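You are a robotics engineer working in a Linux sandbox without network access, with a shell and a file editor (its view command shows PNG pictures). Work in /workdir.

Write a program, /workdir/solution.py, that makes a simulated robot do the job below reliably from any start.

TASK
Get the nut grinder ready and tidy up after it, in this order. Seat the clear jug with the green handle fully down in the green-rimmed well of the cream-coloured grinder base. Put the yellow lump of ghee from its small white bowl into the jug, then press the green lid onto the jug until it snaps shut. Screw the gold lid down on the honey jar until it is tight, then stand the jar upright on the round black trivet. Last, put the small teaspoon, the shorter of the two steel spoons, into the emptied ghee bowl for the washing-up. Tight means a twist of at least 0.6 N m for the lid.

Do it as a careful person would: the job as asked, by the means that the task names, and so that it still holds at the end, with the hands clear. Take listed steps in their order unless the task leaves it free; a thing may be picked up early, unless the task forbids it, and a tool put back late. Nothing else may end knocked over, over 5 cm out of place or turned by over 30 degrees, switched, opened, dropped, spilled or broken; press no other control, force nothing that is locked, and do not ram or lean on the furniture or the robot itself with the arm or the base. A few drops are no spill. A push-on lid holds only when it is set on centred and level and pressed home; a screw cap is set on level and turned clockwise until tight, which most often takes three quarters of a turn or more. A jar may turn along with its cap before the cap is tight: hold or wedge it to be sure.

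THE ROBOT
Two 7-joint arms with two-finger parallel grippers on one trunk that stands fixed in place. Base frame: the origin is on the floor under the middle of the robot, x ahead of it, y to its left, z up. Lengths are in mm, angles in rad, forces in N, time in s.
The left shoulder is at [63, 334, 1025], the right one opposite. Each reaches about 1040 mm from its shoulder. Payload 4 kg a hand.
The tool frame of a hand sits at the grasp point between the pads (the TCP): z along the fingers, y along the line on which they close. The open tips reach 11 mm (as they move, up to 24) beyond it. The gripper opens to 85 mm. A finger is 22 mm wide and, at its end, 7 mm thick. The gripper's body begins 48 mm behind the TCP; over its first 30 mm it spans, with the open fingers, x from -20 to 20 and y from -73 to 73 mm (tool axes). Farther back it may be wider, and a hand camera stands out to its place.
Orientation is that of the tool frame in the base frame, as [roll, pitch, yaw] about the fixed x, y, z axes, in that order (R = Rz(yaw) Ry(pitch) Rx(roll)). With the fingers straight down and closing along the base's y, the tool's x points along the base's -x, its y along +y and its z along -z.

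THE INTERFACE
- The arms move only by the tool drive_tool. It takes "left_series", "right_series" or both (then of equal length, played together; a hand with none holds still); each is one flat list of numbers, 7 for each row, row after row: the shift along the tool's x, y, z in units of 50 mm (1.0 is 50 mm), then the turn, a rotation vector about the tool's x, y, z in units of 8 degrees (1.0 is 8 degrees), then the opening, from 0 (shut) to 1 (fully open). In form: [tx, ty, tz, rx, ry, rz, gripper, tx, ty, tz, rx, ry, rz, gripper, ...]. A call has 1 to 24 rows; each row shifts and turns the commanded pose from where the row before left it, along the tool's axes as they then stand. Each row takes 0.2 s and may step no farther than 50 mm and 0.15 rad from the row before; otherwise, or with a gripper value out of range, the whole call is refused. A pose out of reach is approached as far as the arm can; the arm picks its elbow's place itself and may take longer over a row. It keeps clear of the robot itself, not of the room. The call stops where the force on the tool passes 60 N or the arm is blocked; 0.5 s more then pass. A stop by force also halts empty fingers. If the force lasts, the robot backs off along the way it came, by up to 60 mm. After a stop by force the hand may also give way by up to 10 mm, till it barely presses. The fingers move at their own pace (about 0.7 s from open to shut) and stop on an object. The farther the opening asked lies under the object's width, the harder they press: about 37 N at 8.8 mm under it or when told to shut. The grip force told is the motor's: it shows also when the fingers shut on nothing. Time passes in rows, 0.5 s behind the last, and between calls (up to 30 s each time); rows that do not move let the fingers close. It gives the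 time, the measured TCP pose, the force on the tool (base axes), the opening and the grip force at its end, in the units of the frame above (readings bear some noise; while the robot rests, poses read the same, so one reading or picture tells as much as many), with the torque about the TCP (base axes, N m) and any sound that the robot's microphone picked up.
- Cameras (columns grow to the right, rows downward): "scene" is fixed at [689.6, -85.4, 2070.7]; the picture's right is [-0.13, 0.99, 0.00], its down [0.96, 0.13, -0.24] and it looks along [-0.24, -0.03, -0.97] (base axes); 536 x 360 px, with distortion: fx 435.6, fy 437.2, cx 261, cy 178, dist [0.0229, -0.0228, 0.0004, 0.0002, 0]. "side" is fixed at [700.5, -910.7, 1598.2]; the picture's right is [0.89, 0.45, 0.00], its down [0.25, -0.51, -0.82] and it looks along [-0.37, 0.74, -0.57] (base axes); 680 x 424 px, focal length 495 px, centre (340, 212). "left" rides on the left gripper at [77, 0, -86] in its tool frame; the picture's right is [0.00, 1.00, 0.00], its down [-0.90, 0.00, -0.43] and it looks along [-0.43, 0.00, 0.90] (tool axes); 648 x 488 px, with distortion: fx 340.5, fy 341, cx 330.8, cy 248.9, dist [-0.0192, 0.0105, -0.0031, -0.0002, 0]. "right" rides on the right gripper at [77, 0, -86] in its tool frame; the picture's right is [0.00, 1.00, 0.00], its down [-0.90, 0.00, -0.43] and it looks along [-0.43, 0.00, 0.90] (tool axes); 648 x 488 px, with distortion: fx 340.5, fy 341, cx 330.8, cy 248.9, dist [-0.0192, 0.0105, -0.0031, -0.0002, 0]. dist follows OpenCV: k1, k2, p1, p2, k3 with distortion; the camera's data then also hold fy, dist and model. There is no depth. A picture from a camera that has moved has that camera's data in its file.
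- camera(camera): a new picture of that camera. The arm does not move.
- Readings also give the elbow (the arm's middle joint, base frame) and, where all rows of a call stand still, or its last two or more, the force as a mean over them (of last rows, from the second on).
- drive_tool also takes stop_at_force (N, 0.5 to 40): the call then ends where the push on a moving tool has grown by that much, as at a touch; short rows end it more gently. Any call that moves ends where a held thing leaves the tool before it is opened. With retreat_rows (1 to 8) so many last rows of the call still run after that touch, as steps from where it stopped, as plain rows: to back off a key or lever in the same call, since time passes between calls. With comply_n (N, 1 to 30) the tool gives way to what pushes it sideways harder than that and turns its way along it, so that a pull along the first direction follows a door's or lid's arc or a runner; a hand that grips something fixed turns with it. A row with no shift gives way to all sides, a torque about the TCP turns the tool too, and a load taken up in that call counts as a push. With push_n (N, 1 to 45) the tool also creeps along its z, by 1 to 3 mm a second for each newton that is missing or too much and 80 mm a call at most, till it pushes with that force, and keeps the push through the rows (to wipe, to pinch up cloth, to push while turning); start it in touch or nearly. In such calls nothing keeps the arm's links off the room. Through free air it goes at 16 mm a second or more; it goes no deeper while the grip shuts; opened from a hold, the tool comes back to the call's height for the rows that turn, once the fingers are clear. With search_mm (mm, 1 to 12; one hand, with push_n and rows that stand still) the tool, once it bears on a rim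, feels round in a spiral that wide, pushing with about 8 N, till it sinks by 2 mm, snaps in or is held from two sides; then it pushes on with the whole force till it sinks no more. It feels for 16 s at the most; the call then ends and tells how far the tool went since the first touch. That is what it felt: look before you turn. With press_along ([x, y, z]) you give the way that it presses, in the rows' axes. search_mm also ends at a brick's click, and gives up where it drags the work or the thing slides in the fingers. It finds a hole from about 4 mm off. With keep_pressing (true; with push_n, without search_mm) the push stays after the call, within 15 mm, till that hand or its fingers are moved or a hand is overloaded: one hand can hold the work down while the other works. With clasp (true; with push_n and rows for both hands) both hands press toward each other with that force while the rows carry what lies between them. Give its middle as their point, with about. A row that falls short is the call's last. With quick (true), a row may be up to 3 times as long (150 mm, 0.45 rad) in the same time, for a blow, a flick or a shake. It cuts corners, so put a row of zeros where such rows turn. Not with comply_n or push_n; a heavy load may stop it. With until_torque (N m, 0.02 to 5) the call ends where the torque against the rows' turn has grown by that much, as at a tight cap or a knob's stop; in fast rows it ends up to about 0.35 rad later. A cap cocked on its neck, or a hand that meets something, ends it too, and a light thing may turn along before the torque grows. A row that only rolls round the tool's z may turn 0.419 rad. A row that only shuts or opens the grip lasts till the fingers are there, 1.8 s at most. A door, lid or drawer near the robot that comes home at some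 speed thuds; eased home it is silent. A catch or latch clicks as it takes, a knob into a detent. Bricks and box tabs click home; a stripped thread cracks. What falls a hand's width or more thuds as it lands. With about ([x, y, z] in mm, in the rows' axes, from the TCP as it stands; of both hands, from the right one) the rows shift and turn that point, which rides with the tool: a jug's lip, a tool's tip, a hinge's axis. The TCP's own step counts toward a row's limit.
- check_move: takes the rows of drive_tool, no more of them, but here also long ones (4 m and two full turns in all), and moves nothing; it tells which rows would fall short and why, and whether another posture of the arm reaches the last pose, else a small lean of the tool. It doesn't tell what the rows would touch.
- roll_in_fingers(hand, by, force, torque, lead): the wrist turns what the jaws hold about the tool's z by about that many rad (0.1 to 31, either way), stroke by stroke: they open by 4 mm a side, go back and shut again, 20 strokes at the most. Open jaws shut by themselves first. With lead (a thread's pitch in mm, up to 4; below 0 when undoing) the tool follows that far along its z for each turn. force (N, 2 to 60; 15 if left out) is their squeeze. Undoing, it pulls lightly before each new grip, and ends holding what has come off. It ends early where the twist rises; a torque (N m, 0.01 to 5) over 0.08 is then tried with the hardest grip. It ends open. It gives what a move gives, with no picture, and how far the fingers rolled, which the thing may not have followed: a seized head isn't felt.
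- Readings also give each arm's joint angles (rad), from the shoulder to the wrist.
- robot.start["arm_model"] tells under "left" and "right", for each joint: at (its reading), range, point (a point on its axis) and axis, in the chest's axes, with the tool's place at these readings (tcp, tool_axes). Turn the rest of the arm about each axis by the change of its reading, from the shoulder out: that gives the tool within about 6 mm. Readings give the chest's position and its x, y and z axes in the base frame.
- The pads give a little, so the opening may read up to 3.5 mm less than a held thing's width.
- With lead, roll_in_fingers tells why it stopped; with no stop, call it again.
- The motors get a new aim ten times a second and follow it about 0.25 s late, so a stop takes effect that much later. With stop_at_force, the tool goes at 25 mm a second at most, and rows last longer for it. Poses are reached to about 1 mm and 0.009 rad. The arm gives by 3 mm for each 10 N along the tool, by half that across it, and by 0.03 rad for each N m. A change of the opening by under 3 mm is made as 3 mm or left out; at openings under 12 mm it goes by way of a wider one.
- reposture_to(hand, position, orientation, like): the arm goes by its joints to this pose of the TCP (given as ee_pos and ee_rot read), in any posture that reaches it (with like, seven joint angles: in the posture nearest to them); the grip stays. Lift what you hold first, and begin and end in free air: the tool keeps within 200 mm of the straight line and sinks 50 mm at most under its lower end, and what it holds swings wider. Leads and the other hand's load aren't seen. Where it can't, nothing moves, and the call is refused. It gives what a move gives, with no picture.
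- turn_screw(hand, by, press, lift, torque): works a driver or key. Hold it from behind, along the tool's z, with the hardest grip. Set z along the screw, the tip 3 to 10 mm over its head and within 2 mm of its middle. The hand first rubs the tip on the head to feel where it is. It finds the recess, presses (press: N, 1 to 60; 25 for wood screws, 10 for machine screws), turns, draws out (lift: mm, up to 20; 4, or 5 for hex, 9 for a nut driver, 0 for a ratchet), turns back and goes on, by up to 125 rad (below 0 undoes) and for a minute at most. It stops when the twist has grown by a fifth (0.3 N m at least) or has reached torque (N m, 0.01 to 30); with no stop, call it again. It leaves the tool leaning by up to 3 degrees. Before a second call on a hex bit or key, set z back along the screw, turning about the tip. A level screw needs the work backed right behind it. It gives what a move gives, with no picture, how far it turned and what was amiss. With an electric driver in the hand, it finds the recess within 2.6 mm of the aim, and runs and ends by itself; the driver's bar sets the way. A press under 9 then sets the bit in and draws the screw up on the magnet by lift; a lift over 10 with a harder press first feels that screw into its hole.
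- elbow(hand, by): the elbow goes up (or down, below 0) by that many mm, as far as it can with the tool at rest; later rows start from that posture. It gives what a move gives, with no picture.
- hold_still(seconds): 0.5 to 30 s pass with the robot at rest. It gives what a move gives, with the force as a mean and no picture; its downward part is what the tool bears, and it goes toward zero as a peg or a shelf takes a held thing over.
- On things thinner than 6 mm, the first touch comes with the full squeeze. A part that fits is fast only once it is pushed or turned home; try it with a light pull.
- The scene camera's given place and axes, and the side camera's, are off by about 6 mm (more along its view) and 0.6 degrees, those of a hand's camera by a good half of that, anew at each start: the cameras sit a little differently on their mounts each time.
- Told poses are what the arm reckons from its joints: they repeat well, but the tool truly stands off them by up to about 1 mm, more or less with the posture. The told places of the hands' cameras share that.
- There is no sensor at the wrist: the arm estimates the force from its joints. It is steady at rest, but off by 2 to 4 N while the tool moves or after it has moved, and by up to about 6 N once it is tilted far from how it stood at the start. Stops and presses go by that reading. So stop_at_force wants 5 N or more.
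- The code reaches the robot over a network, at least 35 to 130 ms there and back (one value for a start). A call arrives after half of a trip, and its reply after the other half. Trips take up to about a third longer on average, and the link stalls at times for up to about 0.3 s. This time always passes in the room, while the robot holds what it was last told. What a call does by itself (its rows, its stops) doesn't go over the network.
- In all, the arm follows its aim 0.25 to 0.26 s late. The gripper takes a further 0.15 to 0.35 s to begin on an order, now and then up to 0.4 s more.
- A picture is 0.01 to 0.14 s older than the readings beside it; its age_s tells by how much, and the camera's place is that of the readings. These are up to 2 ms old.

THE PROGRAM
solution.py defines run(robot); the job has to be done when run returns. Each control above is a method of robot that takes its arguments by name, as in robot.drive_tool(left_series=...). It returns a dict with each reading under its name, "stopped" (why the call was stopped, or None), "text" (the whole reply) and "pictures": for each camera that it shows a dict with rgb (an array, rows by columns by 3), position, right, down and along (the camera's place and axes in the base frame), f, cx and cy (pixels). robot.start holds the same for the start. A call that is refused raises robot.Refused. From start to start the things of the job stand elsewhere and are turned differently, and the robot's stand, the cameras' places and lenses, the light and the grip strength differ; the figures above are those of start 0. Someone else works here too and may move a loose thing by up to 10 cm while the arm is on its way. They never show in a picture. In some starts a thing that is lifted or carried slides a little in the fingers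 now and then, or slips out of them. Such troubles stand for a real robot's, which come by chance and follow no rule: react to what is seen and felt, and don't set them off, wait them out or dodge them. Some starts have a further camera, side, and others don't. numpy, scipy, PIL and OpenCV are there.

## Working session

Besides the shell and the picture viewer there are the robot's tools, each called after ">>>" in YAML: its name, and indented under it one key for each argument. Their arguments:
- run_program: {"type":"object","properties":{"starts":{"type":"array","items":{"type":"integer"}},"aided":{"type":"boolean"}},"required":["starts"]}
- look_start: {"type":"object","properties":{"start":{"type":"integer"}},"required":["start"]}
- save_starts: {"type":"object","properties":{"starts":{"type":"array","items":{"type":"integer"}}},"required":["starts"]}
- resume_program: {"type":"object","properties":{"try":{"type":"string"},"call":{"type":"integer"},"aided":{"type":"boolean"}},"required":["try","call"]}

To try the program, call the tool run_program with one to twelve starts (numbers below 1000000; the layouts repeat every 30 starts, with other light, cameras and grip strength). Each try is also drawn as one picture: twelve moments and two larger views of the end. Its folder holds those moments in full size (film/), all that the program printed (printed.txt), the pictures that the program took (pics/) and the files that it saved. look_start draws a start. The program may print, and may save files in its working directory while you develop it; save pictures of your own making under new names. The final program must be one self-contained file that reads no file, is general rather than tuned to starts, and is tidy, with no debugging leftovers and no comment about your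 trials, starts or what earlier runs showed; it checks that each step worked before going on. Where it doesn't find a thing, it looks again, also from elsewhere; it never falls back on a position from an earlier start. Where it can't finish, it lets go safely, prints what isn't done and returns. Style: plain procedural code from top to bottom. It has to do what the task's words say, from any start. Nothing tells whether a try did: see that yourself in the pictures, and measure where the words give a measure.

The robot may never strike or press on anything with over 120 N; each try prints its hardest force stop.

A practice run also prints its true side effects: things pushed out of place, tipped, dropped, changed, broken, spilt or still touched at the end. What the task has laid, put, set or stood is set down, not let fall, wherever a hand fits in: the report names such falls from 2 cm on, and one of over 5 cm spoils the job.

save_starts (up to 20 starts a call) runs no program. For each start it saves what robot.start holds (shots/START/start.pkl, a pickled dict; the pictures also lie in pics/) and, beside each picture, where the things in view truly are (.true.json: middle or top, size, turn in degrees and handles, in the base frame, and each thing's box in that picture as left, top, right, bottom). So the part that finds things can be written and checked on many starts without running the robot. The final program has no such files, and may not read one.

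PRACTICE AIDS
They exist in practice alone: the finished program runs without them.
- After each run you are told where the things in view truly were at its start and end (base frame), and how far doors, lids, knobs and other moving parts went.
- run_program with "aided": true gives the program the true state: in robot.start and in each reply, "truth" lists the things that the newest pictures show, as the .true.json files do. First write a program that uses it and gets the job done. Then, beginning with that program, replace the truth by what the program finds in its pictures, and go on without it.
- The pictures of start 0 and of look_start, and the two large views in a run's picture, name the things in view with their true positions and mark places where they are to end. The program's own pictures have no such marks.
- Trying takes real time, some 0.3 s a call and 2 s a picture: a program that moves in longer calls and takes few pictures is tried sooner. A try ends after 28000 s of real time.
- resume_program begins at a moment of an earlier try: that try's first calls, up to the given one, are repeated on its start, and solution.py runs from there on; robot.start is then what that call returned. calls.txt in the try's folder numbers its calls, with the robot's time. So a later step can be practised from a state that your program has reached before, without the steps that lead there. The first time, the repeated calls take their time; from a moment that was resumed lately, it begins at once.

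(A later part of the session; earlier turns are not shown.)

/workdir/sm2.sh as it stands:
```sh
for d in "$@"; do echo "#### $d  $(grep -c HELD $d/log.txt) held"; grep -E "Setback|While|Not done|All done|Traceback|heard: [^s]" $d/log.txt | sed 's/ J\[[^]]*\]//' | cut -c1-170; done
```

>>> run_program:
  starts: [342,318,322,339,383,336,305,338,387,378]
  aided: true

```text
start 342: the program ran to its end; ended at 618 s after 330 calls; force stops 0; side effects: none; picture: runs/045_start342/film.png
truly, at the start (base frame, mm): grinder jug middle [570.0, -328.0, 955.0], turned 90.0 degrees; grinder well top [480.0, -140.0, 973.0], turned 90.0 degrees; ghee lump middle [584.0, 336.0, 919.0]; honey jar middle [340.0, 152.0, 948.0], turned -80.0 degrees; trivet middle [415.0, 310.0, 909.0], turned 93.0 degrees; teaspoon middle [630.0, -180.0, 907.0], turned 90.0 degrees; ghee bowl middle [585.0, 335.0, 925.0], turned 90.0 degrees; lid middle [460.0, 160.0, 907.0], turned 90.0 degrees; side plate middle [480.0, -550.0, 910.0], turned 90.0 degrees; nut grinder plug middle [387.0, -330.0, 978.0], turned 90.0 degrees; pumpkin seed bowl middle [590.0, 219.0, 925.0], turned 90.0 degrees; cashew bowl middle [646.0, 118.0, 925.0], turned 90.0 degrees; nut grinder middle [493.0, -140.0, 944.0], turned 90.0 degrees; date middle [674.0, 229.0, 947.0], turned 87.0 degrees; date middle [657.0, 263.0, 941.0], turned 90.0 degrees; date middle [674.0, 207.0, 936.0], turned 113.0 degrees
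truly, at the end (base frame, mm): grinder jug middle [460.0, -134.0, 1029.0], turned 165.0 degrees; grinder well top [480.0, -140.0, 973.0], turned 90.0 degrees; honey jar middle [415.0, 309.0, 966.0], turned -81.0 degrees; trivet middle [415.0, 310.0, 909.0], turned 93.0 degrees; teaspoon middle [611.0, 365.0, 942.0], turned -129.0 degrees; ghee bowl middle [586.0, 335.0, 925.0], turned 89.0 degrees; lid middle [415.0, 309.0, 1011.0], turned 83.0 degrees; nut grinder plug middle [387.0, -330.0, 978.0], turned 90.0 degrees; side plate middle [480.0, -550.0, 910.0], turned 90.0 degrees; nut grinder cord middle [422.0, -278.0, 910.0]; grinder lid middle [481.0, -140.0, 1093.0], turned 85.0 degrees; wooden spatula middle [640.0, 545.0, 906.0], turned 178.0 degrees; nut grinder middle [493.0, -140.0, 944.0], turned 90.0 degrees; pumpkin seed bowl middle [590.0, 219.0, 925.0], turned 90.0 degrees; cardamom bowl middle [686.0, 392.0, 925.0], turned 90.0 degrees; date middle [657.0, 263.0, 941.0], turned 90.0 degrees
truly, parts that move: grinder beater turns from 0 (shut) to 360 (open) degrees: 0 at the start, -4.3 to 0 on the way, -4.3 at the end; pulse key slides from 0 (shut) to 2 (open) mm: -0 at the start, -0 to -0 on the way, -0 at the end; kitchen scale tare button slides from 0 (shut) to 2 (open) mm: -0 at the start, -0 to -0 on the way, -0 at the end

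start 318: the program ran to its end; ended at 624 s after 341 calls; force stops 0; side effects: none; picture: runs/045_start318/film.png
truly, at the start (base frame, mm): grinder jug middle [520.0, -328.0, 955.0], turned 90.0 degrees; grinder well top [430.0, -140.0, 973.0], turned 90.0 degrees; ghee lump middle [534.0, 335.0, 919.0]; honey jar middle [308.0, 125.0, 948.0], turned 73.0 degrees; trivet middle [374.0, 353.0, 909.0], turned 171.0 degrees; teaspoon middle [580.0, -180.0, 907.0], turned 90.0 degrees; ghee bowl middle [535.0, 335.0, 925.0], turned 90.0 degrees; nut grinder plug middle [337.0, -330.0, 978.0], turned 90.0 degrees; lid middle [410.0, 160.0, 907.0], turned 90.0 degrees; nut grinder middle [443.0, -140.0, 944.0], turned 90.0 degrees; nut grinder cord middle [372.0, -278.0, 910.0]; pumpkin seed bowl middle [540.0, 219.0, 925.0], turned 90.0 degrees; cashew bowl middle [596.0, 118.0, 925.0], turned 90.0 degrees; pulse key middle [519.0, -140.0, 931.0], slid to -0.0 (shut 0.0, open 2.0); grinder lid middle [570.0, -20.0, 918.0], turned 90.0 degrees; date middle [624.0, 229.0, 947.0], turned 87.0 degrees
truly, at the end (base frame, mm): grinder jug middle [410.0, -134.0, 1029.0], turned 164.0 degrees; grinder well top [430.0, -140.0, 973.0], turned 90.0 degrees; ghee lump middle [432.0, -112.0, 1001.0]; honey jar middle [374.0, 351.0, 966.0], turned 72.0 degrees; trivet middle [374.0, 353.0, 909.0], turned 171.0 degrees; teaspoon middle [567.0, 367.0, 943.0], turned -134.0 degrees; ghee bowl middle [536.0, 338.0, 925.0], turned 82.0 degrees; lid middle [374.0, 351.0, 1011.0], turned 59.0 degrees; nut grinder plug middle [337.0, -330.0, 978.0], turned 90.0 degrees; side plate middle [430.0, -550.0, 910.0], turned 90.0 degrees; nut grinder cord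 middle [372.0, -278.0, 910.0]; grinder lid middle [430.0, -140.0, 1093.0], turned 86.0 degrees; wooden spatula middle [590.0, 545.0, 906.0], turned 178.0 degrees; cardamom bowl middle [636.0, 392.0, 925.0], turned 90.0 degrees; pumpkin seed bowl middle [540.0, 219.0, 925.0], turned 90.0 degrees; date middle [607.0, 263.0, 941.0], turned 90.0 degrees
truly, parts that move: pulse key slides from 0 (shut) to 2 (open) mm: -0 at the start, -0 to -0 on the way, -0 at the end; grinder beater turns from 0 (shut) to 360 (open) degrees: 0 at the start, -20.8 to 0 on the way, -20.8 at the end; kitchen scale tare button slides from 0 (shut) to 2 (open) mm: -0 at the start, -0 to -0 on the way, -0 at the end

start 322: the program ran to its end; ended at 653 s after 359 calls; force stops 0; side effects: none; picture: runs/045_start322/film.png
truly, at the start (base frame, mm): grinder jug middle [522.0, -351.0, 955.0], turned 89.0 degrees; grinder well top [430.0, -140.0, 973.0], turned 90.0 degrees; ghee lump middle [534.0, 336.0, 919.0]; honey jar middle [302.0, 120.0, 948.0], turned -8.0 degrees; trivet middle [352.0, 330.0, 909.0], turned 179.0 degrees; teaspoon middle [580.0, -180.0, 907.0], turned 90.0 degrees; ghee bowl middle [535.0, 335.0, 925.0], turned 90.0 degrees; nut grinder middle [443.0, -140.0, 944.0], turned 90.0 degrees; nut grinder plug middle [337.0, -330.0, 978.0], turned 90.0 degrees; lid middle [410.0, 160.0, 907.0], turned 90.0 degrees; nut grinder cord middle [372.0, -278.0, 910.0]; pulse key middle [519.0, -140.0, 931.0], slid to -0.0 (shut 0.0, open 2.0); pumpkin seed bowl middle [540.0, 219.0, 925.0], turned 90.0 degrees; cashew bowl middle [596.0, 118.0, 925.0], turned 90.0 degrees; grinder lid middle [570.0, -20.0, 918.0], turned 90.0 degrees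; date middle [624.0, 229.0, 947.0], turned 87.0 degrees
truly, at the end (base frame, mm): grinder jug middle [408.0, -136.0, 1029.0], turned 165.0 degrees; grinder well top [430.0, -140.0, 973.0], turned 90.0 degrees; ghee lump middle [404.0, -153.0, 1002.0]; honey jar middle [350.0, 328.0, 966.0], turned -7.0 degrees; trivet middle [352.0, 330.0, 909.0], turned 179.0 degrees; teaspoon middle [553.0, 372.0, 942.0], turned -121.0 degrees; ghee bowl middle [537.0, 336.0, 925.0], turned 98.0 degrees; lid middle [350.0, 328.0, 1011.0], turned 69.0 degrees; nut grinder plug middle [337.0, -330.0, 978.0], turned 90.0 degrees; side plate middle [430.0, -550.0, 910.0], turned 90.0 degrees; nut grinder cord middle [372.0, -278.0, 910.0]; grinder lid middle [429.0, -141.0, 1093.0], turned 86.0 degrees; wooden spatula middle [590.0, 545.0, 906.0], turned 178.0 degrees; grinder beater middle [427.0, -141.0, 990.0], turned to -6.9 degrees (shut 0.0, open 360.0); cardamom bowl middle [636.0, 392.0, 925.0], turned 89.0 degrees; pumpkin seed bowl middle [540.0, 219.0, 925.0], turned 90.0 degrees
truly, parts that move: pulse key slides from 0 (shut) to 2 (open) mm: -0 at the start, -0 to -0 on the way, -0 at the end; grinder beater turns from 0 (shut) to 360 (open) degrees: 0 at the start, -6.9 to 0 on the way, -6.9 at the end; kitchen scale tare button slides from 0 (shut) to 2 (open) mm: -0 at the start, -0 to -0 on the way, -0 at the end

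start 339: the program ran to its end; ended at 712 s after 392 calls; force stops 0; side effects: none; picture: runs/045_start339/film.png
truly, at the start (base frame, mm): grinder jug middle [520.0, -328.0, 955.0], turned 90.0 degrees; grinder well top [430.0, -140.0, 973.0], turned 90.0 degrees; ghee lump middle [534.0, 335.0, 919.0]; honey jar middle [394.0, 4.0, 948.0], turned -4.0 degrees; trivet middle [345.0, 358.0, 909.0], turned -174.0 degrees; teaspoon middle [580.0, -180.0, 907.0], turned 90.0 degrees; ghee bowl middle [535.0, 335.0, 925.0], turned 90.0 degrees; nut grinder plug middle [337.0, -330.0, 978.0], turned 90.0 degrees; nut grinder middle [443.0, -140.0, 944.0], turned 90.0 degrees; lid middle [410.0, 160.0, 907.0], turned 90.0 degrees; nut grinder cord middle [372.0, -278.0, 910.0]; pulse key middle [519.0, -140.0, 931.0], slid to -0.0 (shut 0.0, open 2.0); pumpkin seed bowl middle [540.0, 219.0, 925.0], turned 90.0 degrees; cashew bowl middle [596.0, 118.0, 925.0], turned 90.0 degrees; grinder beater middle [520.0, -348.0, 916.0], turned to 0.0 degrees (shut 0.0, open 360.0); date middle [624.0, 229.0, 947.0], turned 87.0 degrees
truly, at the end (base frame, mm): grinder jug middle [410.0, -135.0, 1029.0], turned 165.0 degrees; grinder well top [430.0, -140.0, 973.0], turned 90.0 degrees; ghee lump middle [438.0, -112.0, 994.0]; honey jar middle [347.0, 357.0, 966.0], turned -8.0 degrees; trivet middle [345.0, 358.0, 909.0], turned -174.0 degrees; teaspoon middle [556.0, 371.0, 942.0], turned -117.0 degrees; ghee bowl middle [540.0, 334.0, 925.0], turned 104.0 degrees; lid middle [347.0, 357.0, 1011.0], turned 79.0 degrees; nut grinder plug middle [337.0, -330.0, 978.0], turned 90.0 degrees; side plate middle [430.0, -550.0, 910.0], turned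 90.0 degrees; nut grinder cord middle [372.0, -278.0, 910.0]; grinder lid middle [430.0, -140.0, 1093.0], turned 86.0 degrees; wooden spatula middle [590.0, 545.0, 906.0], turned 178.0 degrees; cardamom bowl middle [637.0, 393.0, 925.0], turned 87.0 degrees; pumpkin seed bowl middle [542.0, 218.0, 925.0], turned 85.0 degrees; date middle [607.0, 263.0, 941.0], turned 90.0 degrees
truly, parts that move: pulse key slides from 0 (shut) to 2 (open) mm: -0 at the start, -0 to -0 on the way, -0 at the end; grinder beater turns from 0 (shut) to 360 (open) degrees: 0 at the start, 0 to 2.5 on the way, 2.5 at the end; kitchen scale tare button slides from 0 (shut) to 2 (open) mm: -0 at the start, -0 to -0 on the way, -0 at the end

start 383: the program ran to its end; ended at 647 s after 353 calls; force stops 0; side effects: none; picture: runs/045_start383/film.png
truly, at the start (base frame, mm): grinder jug middle [570.0, -328.0, 955.0], turned 90.0 degrees; grinder well top [480.0, -140.0, 973.0], turned 90.0 degrees; ghee lump middle [584.0, 335.0, 919.0]; honey jar middle [354.0, 78.0, 948.0], turned -70.0 degrees; trivet middle [382.0, 304.0, 909.0], turned 76.0 degrees; teaspoon middle [630.0, -180.0, 907.0], turned 90.0 degrees; ghee bowl middle [585.0, 335.0, 925.0], turned 90.0 degrees; lid middle [460.0, 160.0, 907.0], turned 90.0 degrees; side plate middle [480.0, -550.0, 910.0], turned 90.0 degrees; nut grinder plug middle [387.0, -330.0, 978.0], turned 90.0 degrees; nut grinder middle [493.0, -140.0, 944.0], turned 90.0 degrees; pumpkin seed bowl middle [590.0, 219.0, 925.0], turned 90.0 degrees; cashew bowl middle [646.0, 118.0, 925.0], turned 90.0 degrees; grinder lid middle [620.0, -20.0, 918.0], turned 90.0 degrees; pulse key middle [569.0, -140.0,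 931.0], slid to -0.0 (shut 0.0, open 2.0); date middle [674.0, 229.0, 947.0], turned 87.0 degrees
truly, at the end (base frame, mm): grinder jug middle [459.0, -134.0, 1029.0], turned 165.0 degrees; grinder well top [480.0, -140.0, 973.0], turned 90.0 degrees; ghee lump middle [498.0, -114.0, 1000.0]; honey jar middle [382.0, 302.0, 966.0], turned -71.0 degrees; trivet middle [382.0, 304.0, 909.0], turned 76.0 degrees; teaspoon middle [614.0, 364.0, 942.0], turned -133.0 degrees; ghee bowl middle [586.0, 335.0, 925.0], turned 84.0 degrees; lid middle [382.0, 302.0, 1011.0], turned 81.0 degrees; nut grinder plug middle [387.0, -330.0, 978.0], turned 90.0 degrees; side plate middle [480.0, -550.0, 910.0], turned 90.0 degrees; nut grinder cord middle [422.0, -278.0, 910.0]; grinder lid middle [480.0, -140.0, 1093.0], turned 85.0 degrees; wooden spatula middle [640.0, 545.0, 906.0], turned 178.0 degrees; nut grinder middle [493.0, -140.0, 944.0], turned 90.0 degrees; pumpkin seed bowl middle [590.0, 219.0, 925.0], turned 90.0 degrees; cardamom bowl middle [686.0, 392.0, 925.0], turned 90.0 degrees
truly, parts that move: pulse key slides from 0 (shut) to 2 (open) mm: -0 at the start, -0 to -0 on the way, -0 at the end; grinder beater turns from 0 (shut) to 360 (open) degrees: 0 at the start, -1.1 to 0 on the way, -1.1 at the end; kitchen scale tare button slides from 0 (shut) to 2 (open) mm: -0 at the start, -0 to -0 on the way, -0 at the end

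start 336: the program ran to its end; ended at 643 s after 341 calls; force stops 0; side effects: none; picture: runs/045_start336/film.png
truly, at the start (base frame, mm): grinder jug middle [520.0, -328.0, 955.0], turned 90.0 degrees; grinder well top [430.0, -140.0, 973.0], turned 90.0 degrees; ghee lump middle [534.0, 335.0, 919.0]; honey jar middle [433.0, 23.0, 948.0], turned 31.0 degrees; trivet middle [352.0, 317.0, 909.0], turned -2.0 degrees; teaspoon middle [580.0, -180.0, 907.0], turned 90.0 degrees; ghee bowl middle [535.0, 335.0, 925.0], turned 90.0 degrees; nut grinder plug middle [337.0, -330.0, 978.0], turned 90.0 degrees; nut grinder middle [443.0, -140.0, 944.0], turned 90.0 degrees; lid middle [410.0, 160.0, 907.0], turned 90.0 degrees; nut grinder cord middle [372.0, -278.0, 910.0]; pulse key middle [519.0, -140.0, 931.0], slid to -0.0 (shut 0.0, open 2.0); pumpkin seed bowl middle [540.0, 219.0, 925.0], turned 90.0 degrees; cashew bowl middle [596.0, 118.0, 925.0], turned 90.0 degrees; grinder lid middle [570.0, -20.0, 918.0], turned 90.0 degrees; grinder beater middle [520.0, -348.0, 916.0], turned to 0.0 degrees (shut 0.0, open 360.0)
truly, at the end (base frame, mm): grinder jug middle [409.0, -134.0, 1029.0], turned 165.0 degrees; grinder well top [430.0, -140.0, 973.0], turned 90.0 degrees; ghee lump middle [440.0, -118.0, 1005.0]; honey jar middle [356.0, 314.0, 966.0], turned 21.0 degrees; trivet middle [352.0, 317.0, 909.0], turned -2.0 degrees; teaspoon middle [568.0, 365.0, 943.0], turned -134.0 degrees; ghee bowl middle [536.0, 336.0, 925.0], turned 80.0 degrees; lid middle [356.0, 314.0, 1011.0], turned 83.0 degrees; nut grinder plug middle [337.0, -330.0, 978.0], turned 90.0 degrees; side plate middle [430.0, -550.0, 910.0], turned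 90.0 degrees; nut grinder cord middle [372.0, -278.0, 910.0]; grinder lid middle [430.0, -140.0, 1093.0], turned 86.0 degrees; wooden spatula middle [590.0, 545.0, 906.0], turned 178.0 degrees; grinder beater middle [428.0, -139.0, 990.0], turned to -2.4 degrees (shut 0.0, open 360.0); cardamom bowl middle [636.0, 392.0, 925.0], turned 90.0 degrees; pumpkin seed bowl middle [540.0, 219.0, 925.0], turned 90.0 degrees
truly, parts that move: pulse key slides from 0 (shut) to 2 (open) mm: -0 at the start, -0 to -0 on the way, -0 at the end; grinder beater turns from 0 (shut) to 360 (open) degrees: 0 at the start, -2.4 to 0 on the way, -2.4 at the end; kitchen scale tare button slides from 0 (shut) to 2 (open) mm: -0 at the start, -0 to -0 on the way, -0 at the end

start 305: the program ran to its end; ended at 632 s after 341 calls; force stops 0; side effects: none; picture: runs/045_start305/film.png
truly, at the start (base frame, mm): grinder jug middle [478.0, -329.0, 955.0], turned 85.0 degrees; grinder well top [430.0, -140.0, 973.0], turned 90.0 degrees; ghee lump middle [534.0, 335.0, 919.0]; honey jar middle [315.0, 29.0, 948.0], turned 118.0 degrees; trivet middle [375.0, 373.0, 909.0], turned 93.0 degrees; teaspoon middle [580.0, -180.0, 907.0], turned 90.0 degrees; ghee bowl middle [535.0, 335.0, 925.0], turned 90.0 degrees; nut grinder plug middle [337.0, -330.0, 978.0], turned 90.0 degrees; nut grinder middle [443.0, -140.0, 944.0], turned 90.0 degrees; nut grinder cord middle [372.0, -278.0, 910.0]; lid middle [410.0, 160.0, 907.0], turned 90.0 degrees; pulse key middle [519.0, -140.0, 931.0], slid to -0.0 (shut 0.0, open 2.0); grinder beater middle [476.0, -348.0, 916.0], turned to 0.0 degrees (shut 0.0, open 360.0); pumpkin seed bowl middle [540.0, 219.0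, 925.0], turned 90.0 degrees; cashew bowl middle [596.0, 118.0, 925.0], turned 90.0 degrees; date middle [624.0, 229.0, 947.0], turned 87.0 degrees
truly, at the end (base frame, mm): grinder jug middle [408.0, -135.0, 1029.0], turned 166.0 degrees; grinder well top [430.0, -140.0, 973.0], turned 90.0 degrees; ghee lump middle [435.0, -120.0, 1003.0]; honey jar middle [377.0, 372.0, 966.0], turned 136.0 degrees; trivet middle [375.0, 373.0, 909.0], turned 93.0 degrees; teaspoon middle [568.0, 369.0, 944.0], turned -132.0 degrees; ghee bowl middle [536.0, 337.0, 925.0], turned 82.0 degrees; lid middle [377.0, 372.0, 1011.0], turned 78.0 degrees; nut grinder plug middle [337.0, -330.0, 978.0], turned 90.0 degrees; side plate middle [430.0, -550.0, 910.0], turned 90.0 degrees; nut grinder cord middle [372.0, -278.0, 910.0]; grinder lid middle [429.0, -141.0, 1093.0], turned 86.0 degrees; wooden spatula middle [590.0, 545.0, 906.0], turned 178.0 degrees; cardamom bowl middle [636.0, 392.0, 925.0], turned 90.0 degrees; pumpkin seed bowl middle [540.0, 219.0, 925.0], turned 90.0 degrees; date middle [607.0, 263.0, 941.0], turned 90.0 degrees
truly, parts that move: pulse key slides from 0 (shut) to 2 (open) mm: -0 at the start, -0 to -0 on the way, -0 at the end; grinder beater turns from 0 (shut) to 360 (open) degrees: 0 at the start, -0.4 to 0.1 on the way, -0.4 at the end; kitchen scale tare button slides from 0 (shut) to 2 (open) mm: -0 at the start, -0 to -0 on the way, -0 at the end

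start 338: the program ran to its end; ended at 709 s after 403 calls; force stops 0; side effects: none; picture: runs/045_start338/film.png
truly, at the start (base frame, mm): grinder jug middle [520.0, -328.0, 955.0], turned 90.0 degrees; grinder well top [430.0, -140.0, 973.0], turned 90.0 degrees; ghee lump middle [534.0, 335.0, 919.0]; honey jar middle [305.0, -7.0, 948.0], turned -9.0 degrees; trivet middle [330.0, 432.0, 909.0], turned 95.0 degrees; teaspoon middle [580.0, -180.0, 907.0], turned 90.0 degrees; ghee bowl middle [535.0, 335.0, 925.0], turned 90.0 degrees; nut grinder plug middle [337.0, -330.0, 978.0], turned 90.0 degrees; lid middle [410.0, 160.0, 907.0], turned 90.0 degrees; nut grinder middle [443.0, -140.0, 944.0], turned 90.0 degrees; nut grinder cord middle [372.0, -278.0, 910.0]; pumpkin seed bowl middle [540.0, 219.0, 925.0], turned 90.0 degrees; pulse key middle [519.0, -140.0, 931.0], slid to -0.0 (shut 0.0, open 2.0); cashew bowl middle [596.0, 118.0, 925.0], turned 90.0 degrees; date middle [624.0, 229.0, 947.0], turned 87.0 degrees; date middle [607.0, 263.0, 941.0], turned 90.0 degrees
truly, at the end (base frame, mm): grinder jug middle [408.0, -134.0, 1029.0], turned 166.0 degrees; grinder well top [430.0, -140.0, 973.0], turned 90.0 degrees; ghee lump middle [443.0, -115.0, 994.0]; honey jar middle [331.0, 432.0, 966.0], turned 7.0 degrees; trivet middle [330.0, 432.0, 909.0], turned 95.0 degrees; teaspoon middle [562.0, 368.0, 942.0], turned -128.0 degrees; ghee bowl middle [537.0, 336.0, 925.0], turned 87.0 degrees; lid middle [331.0, 432.0, 1011.0], turned 87.0 degrees; nut grinder plug middle [337.0, -330.0, 978.0], turned 90.0 degrees; side plate middle [430.0, -550.0, 910.0], turned 90.0 degrees; nut grinder cord middle [372.0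, -278.0, 910.0]; grinder lid middle [429.0, -139.0, 1093.0], turned 86.0 degrees; wooden spatula middle [590.0, 545.0, 906.0], turned 178.0 degrees; grinder beater middle [427.0, -138.0, 990.0], turned to -11.7 degrees (shut 0.0, open 360.0); cardamom bowl middle [637.0, 392.0, 925.0], turned 91.0 degrees; pumpkin seed bowl middle [540.0, 219.0, 925.0], turned 90.0 degrees
truly, parts that move: pulse key slides from 0 (shut) to 2 (open) mm: -0 at the start, -0 to -0 on the way, -0 at the end; grinder beater turns from 0 (shut) to 360 (open) degrees: 0 at the start, -11.7 to 0 on the way, -11.7 at the end; kitchen scale tare button slides from 0 (shut) to 2 (open) mm: -0 at the start, -0 to -0 on the way, -0 at the end

start 387: the program ran to its end; ended at 645 s after 335 calls; force stops 0; side effects: none; picture: runs/045_start387/film.png
truly, at the start (base frame, mm): grinder jug middle [520.0, -328.0, 955.0], turned 90.0 degrees; grinder well top [430.0, -140.0, 973.0], turned 90.0 degrees; ghee lump middle [534.0, 335.0, 919.0]; honey jar middle [298.0, 223.0, 948.0], turned 60.0 degrees; trivet middle [353.0, 397.0, 909.0], turned 6.0 degrees; teaspoon middle [580.0, -180.0, 907.0], turned 90.0 degrees; ghee bowl middle [535.0, 335.0, 925.0], turned 90.0 degrees; lid middle [410.0, 160.0, 907.0], turned 90.0 degrees; nut grinder plug middle [337.0, -330.0, 978.0], turned 90.0 degrees; nut grinder middle [443.0, -140.0, 944.0], turned 90.0 degrees; nut grinder cord middle [372.0, -278.0, 910.0]; pumpkin seed bowl middle [540.0, 219.0, 925.0], turned 90.0 degrees; pulse key middle [519.0, -140.0, 931.0], slid to -0.0 (shut 0.0, open 2.0); cashew bowl middle [596.0, 118.0, 925.0], turned 90.0 degrees; date middle [624.0, 229.0, 947.0], turned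 87.0 degrees; date middle [624.0, 207.0, 936.0], turned 113.0 degrees
truly, at the end (base frame, mm): grinder jug middle [410.0, -135.0, 1029.0], turned 165.0 degrees; grinder well top [430.0, -140.0, 973.0], turned 90.0 degrees; ghee lump middle [434.0, -119.0, 1003.0]; honey jar middle [355.0, 397.0, 966.0], turned 61.0 degrees; trivet middle [353.0, 397.0, 909.0], turned 6.0 degrees; teaspoon middle [560.0, 372.0, 943.0], turned -122.0 degrees; ghee bowl middle [537.0, 335.0, 925.0], turned 94.0 degrees; lid middle [355.0, 397.0, 1011.0], turned 82.0 degrees; nut grinder plug middle [337.0, -330.0, 978.0], turned 90.0 degrees; side plate middle [430.0, -550.0, 910.0], turned 90.0 degrees; nut grinder cord middle [372.0, -278.0, 910.0]; grinder lid middle [430.0, -141.0, 1093.0], turned 84.0 degrees; wooden spatula middle [590.0, 545.0, 906.0], turned 178.0 degrees; cardamom bowl middle [636.0, 392.0, 925.0], turned 90.0 degrees; pumpkin seed bowl middle [540.0, 219.0, 925.0], turned 90.0 degrees; date middle [607.0, 263.0, 941.0], turned 90.0 degrees
truly, parts that move: pulse key slides from 0 (shut) to 2 (open) mm: -0 at the start, -0 to -0 on the way, -0 at the end; grinder beater turns from 0 (shut) to 360 (open) degrees: 0 at the start, -1 to 0 on the way, -1 at the end; kitchen scale tare button slides from 0 (shut) to 2 (open) mm: -0 at the start, -0 to -0 on the way, -0 at the end

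start 378: the program ran to its end; ended at 640 s after 350 calls; force stops 0; side effects: none; picture: runs/045_start378/film.png
truly, at the start (base frame, mm): grinder jug middle [520.0, -328.0, 955.0], turned 90.0 degrees; grinder well top [430.0, -140.0, 973.0], turned 90.0 degrees; ghee lump middle [534.0, 335.0, 919.0]; honey jar middle [308.0, 125.0, 948.0], turned 73.0 degrees; trivet middle [374.0, 353.0, 909.0], turned 171.0 degrees; teaspoon middle [580.0, -180.0, 907.0], turned 90.0 degrees; ghee bowl middle [535.0, 335.0, 925.0], turned 90.0 degrees; nut grinder middle [443.0, -140.0, 944.0], turned 90.0 degrees; nut grinder plug middle [337.0, -330.0, 978.0], turned 90.0 degrees; lid middle [410.0, 160.0, 907.0], turned 90.0 degrees; nut grinder cord middle [372.0, -278.0, 910.0]; pulse key middle [519.0, -140.0, 931.0], slid to -0.0 (shut 0.0, open 2.0); pumpkin seed bowl middle [540.0, 219.0, 925.0], turned 90.0 degrees; cashew bowl middle [596.0, 118.0, 925.0], turned 90.0 degrees; grinder lid middle [570.0, -20.0, 918.0], turned 90.0 degrees; date middle [624.0, 229.0, 947.0], turned 87.0 degrees
truly, at the end (base frame, mm): grinder jug middle [410.0, -133.0, 1029.0], turned 165.0 degrees; grinder well top [430.0, -140.0, 973.0], turned 90.0 degrees; ghee lump middle [412.0, -146.0, 1006.0]; honey jar middle [373.0, 350.0, 966.0], turned 66.0 degrees; trivet middle [374.0, 353.0, 909.0], turned 171.0 degrees; teaspoon middle [558.0, 367.0, 942.0], turned -122.0 degrees; ghee bowl middle [537.0, 334.0, 925.0], turned 94.0 degrees; lid middle [373.0, 350.0, 1011.0], turned 61.0 degrees; nut grinder plug middle [337.0, -330.0, 978.0], turned 90.0 degrees; side plate middle [430.0, -550.0, 910.0], turned 90.0 degrees; nut grinder cord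 middle [372.0, -278.0, 910.0]; grinder lid middle [430.0, -139.0, 1093.0], turned 86.0 degrees; wooden spatula middle [590.0, 545.0, 906.0], turned 178.0 degrees; grinder beater middle [429.0, -138.0, 990.0], turned to -5.2 degrees (shut 0.0, open 360.0); cardamom bowl middle [636.0, 392.0, 925.0], turned 90.0 degrees; pumpkin seed bowl middle [540.0, 219.0, 925.0], turned 90.0 degrees
truly, parts that move: pulse key slides from 0 (shut) to 2 (open) mm: -0 at the start, -0 to -0 on the way, -0 at the end; grinder beater turns from 0 (shut) to 360 (open) degrees: 0 at the start, -5.2 to 0 on the way, -5.2 at the end; kitchen scale tare button slides from 0 (shut) to 2 (open) mm: -0 at the start, -0 to -0 on the way, -0 at the end
```

```bash
cd /workdir; sh sm2.sh runs/045_*; for d in runs/045_*; do echo "$d $(grep AREA $d/log.txt | tr -s ' ' | tr '\n' ' ')"; done; grep PLACES runs/045_*/log.txt | grep -v 'err \[[0-9],\|err \[[0-9]\]' | cut -c1-200
```

```text
#### runs/045_start305  18 held
All done.
#### runs/045_start318  16 held
All done.
#### runs/045_start322  15 held
Setback while trying to put the teaspoon into the ghee bowl: the teaspoon is no longer where it was
All done.
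#### runs/045_start336  16 held
All done.
#### runs/045_start338  20 held
Setback while trying to put the ghee into the jug: stopped in row 2 (left hand): the held thing left the tool; the commanded pose is now the measured one
Setback while trying to put the ghee into the jug: stopped in row 4 (left hand): the held thing left the tool; the commanded pose is now the measured one
All done.
#### runs/045_start339  17 held
Setback while trying to put the ghee into the jug: stopped in row 3 (left hand): the held thing left the tool; the commanded pose is now the measured one
Setback while trying to put the teaspoon into the ghee bowl: the teaspoon is no longer where it was
All done.
#### runs/045_start342  13 held
All done.
#### runs/045_start378  16 held
All done.
#### runs/045_start383  16 held
Setback while trying to seat the jug in the grinder's well: the jug is no longer where it was
All done.
#### runs/045_start387  14 held
All done.
runs/045_start305  AREA yellow 0  AREA yellow 1986  AREA streaked 0  AREA streaked 542 
runs/045_start318  AREA yellow 0  AREA yellow 295  AREA streaked 0  AREA streaked 805 
runs/045_start322  AREA yellow 2  AREA yellow 1629  AREA streaked 0  AREA streaked 0  AREA streaked 599 
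runs/045_start336  AREA yellow 0  AREA yellow 1753  AREA streaked 0  AREA streaked 695 
runs/045_start338  AREA yellow 1  AREA yellow 2  AREA yellow 0  AREA yellow 1132  AREA streaked 0  AREA streaked 706 
runs/045_start339  AREA yellow 0  AREA yellow 0  AREA yellow 1003  AREA streaked 0  AREA streaked 0  AREA streaked 536 
runs/045_start342  AREA yellow 2  AREA yellow 1903  AREA streaked 3  AREA streaked 798 
runs/045_start378  AREA yellow 1  AREA yellow 1864  AREA streaked 0  AREA streaked 795 
runs/045_start383  AREA yellow 1  AREA yellow 1759  AREA streaked 0  AREA streaked 720 
runs/045_start387  AREA yellow 0  AREA yellow 848  AREA streaked 0  AREA streaked 647 
```

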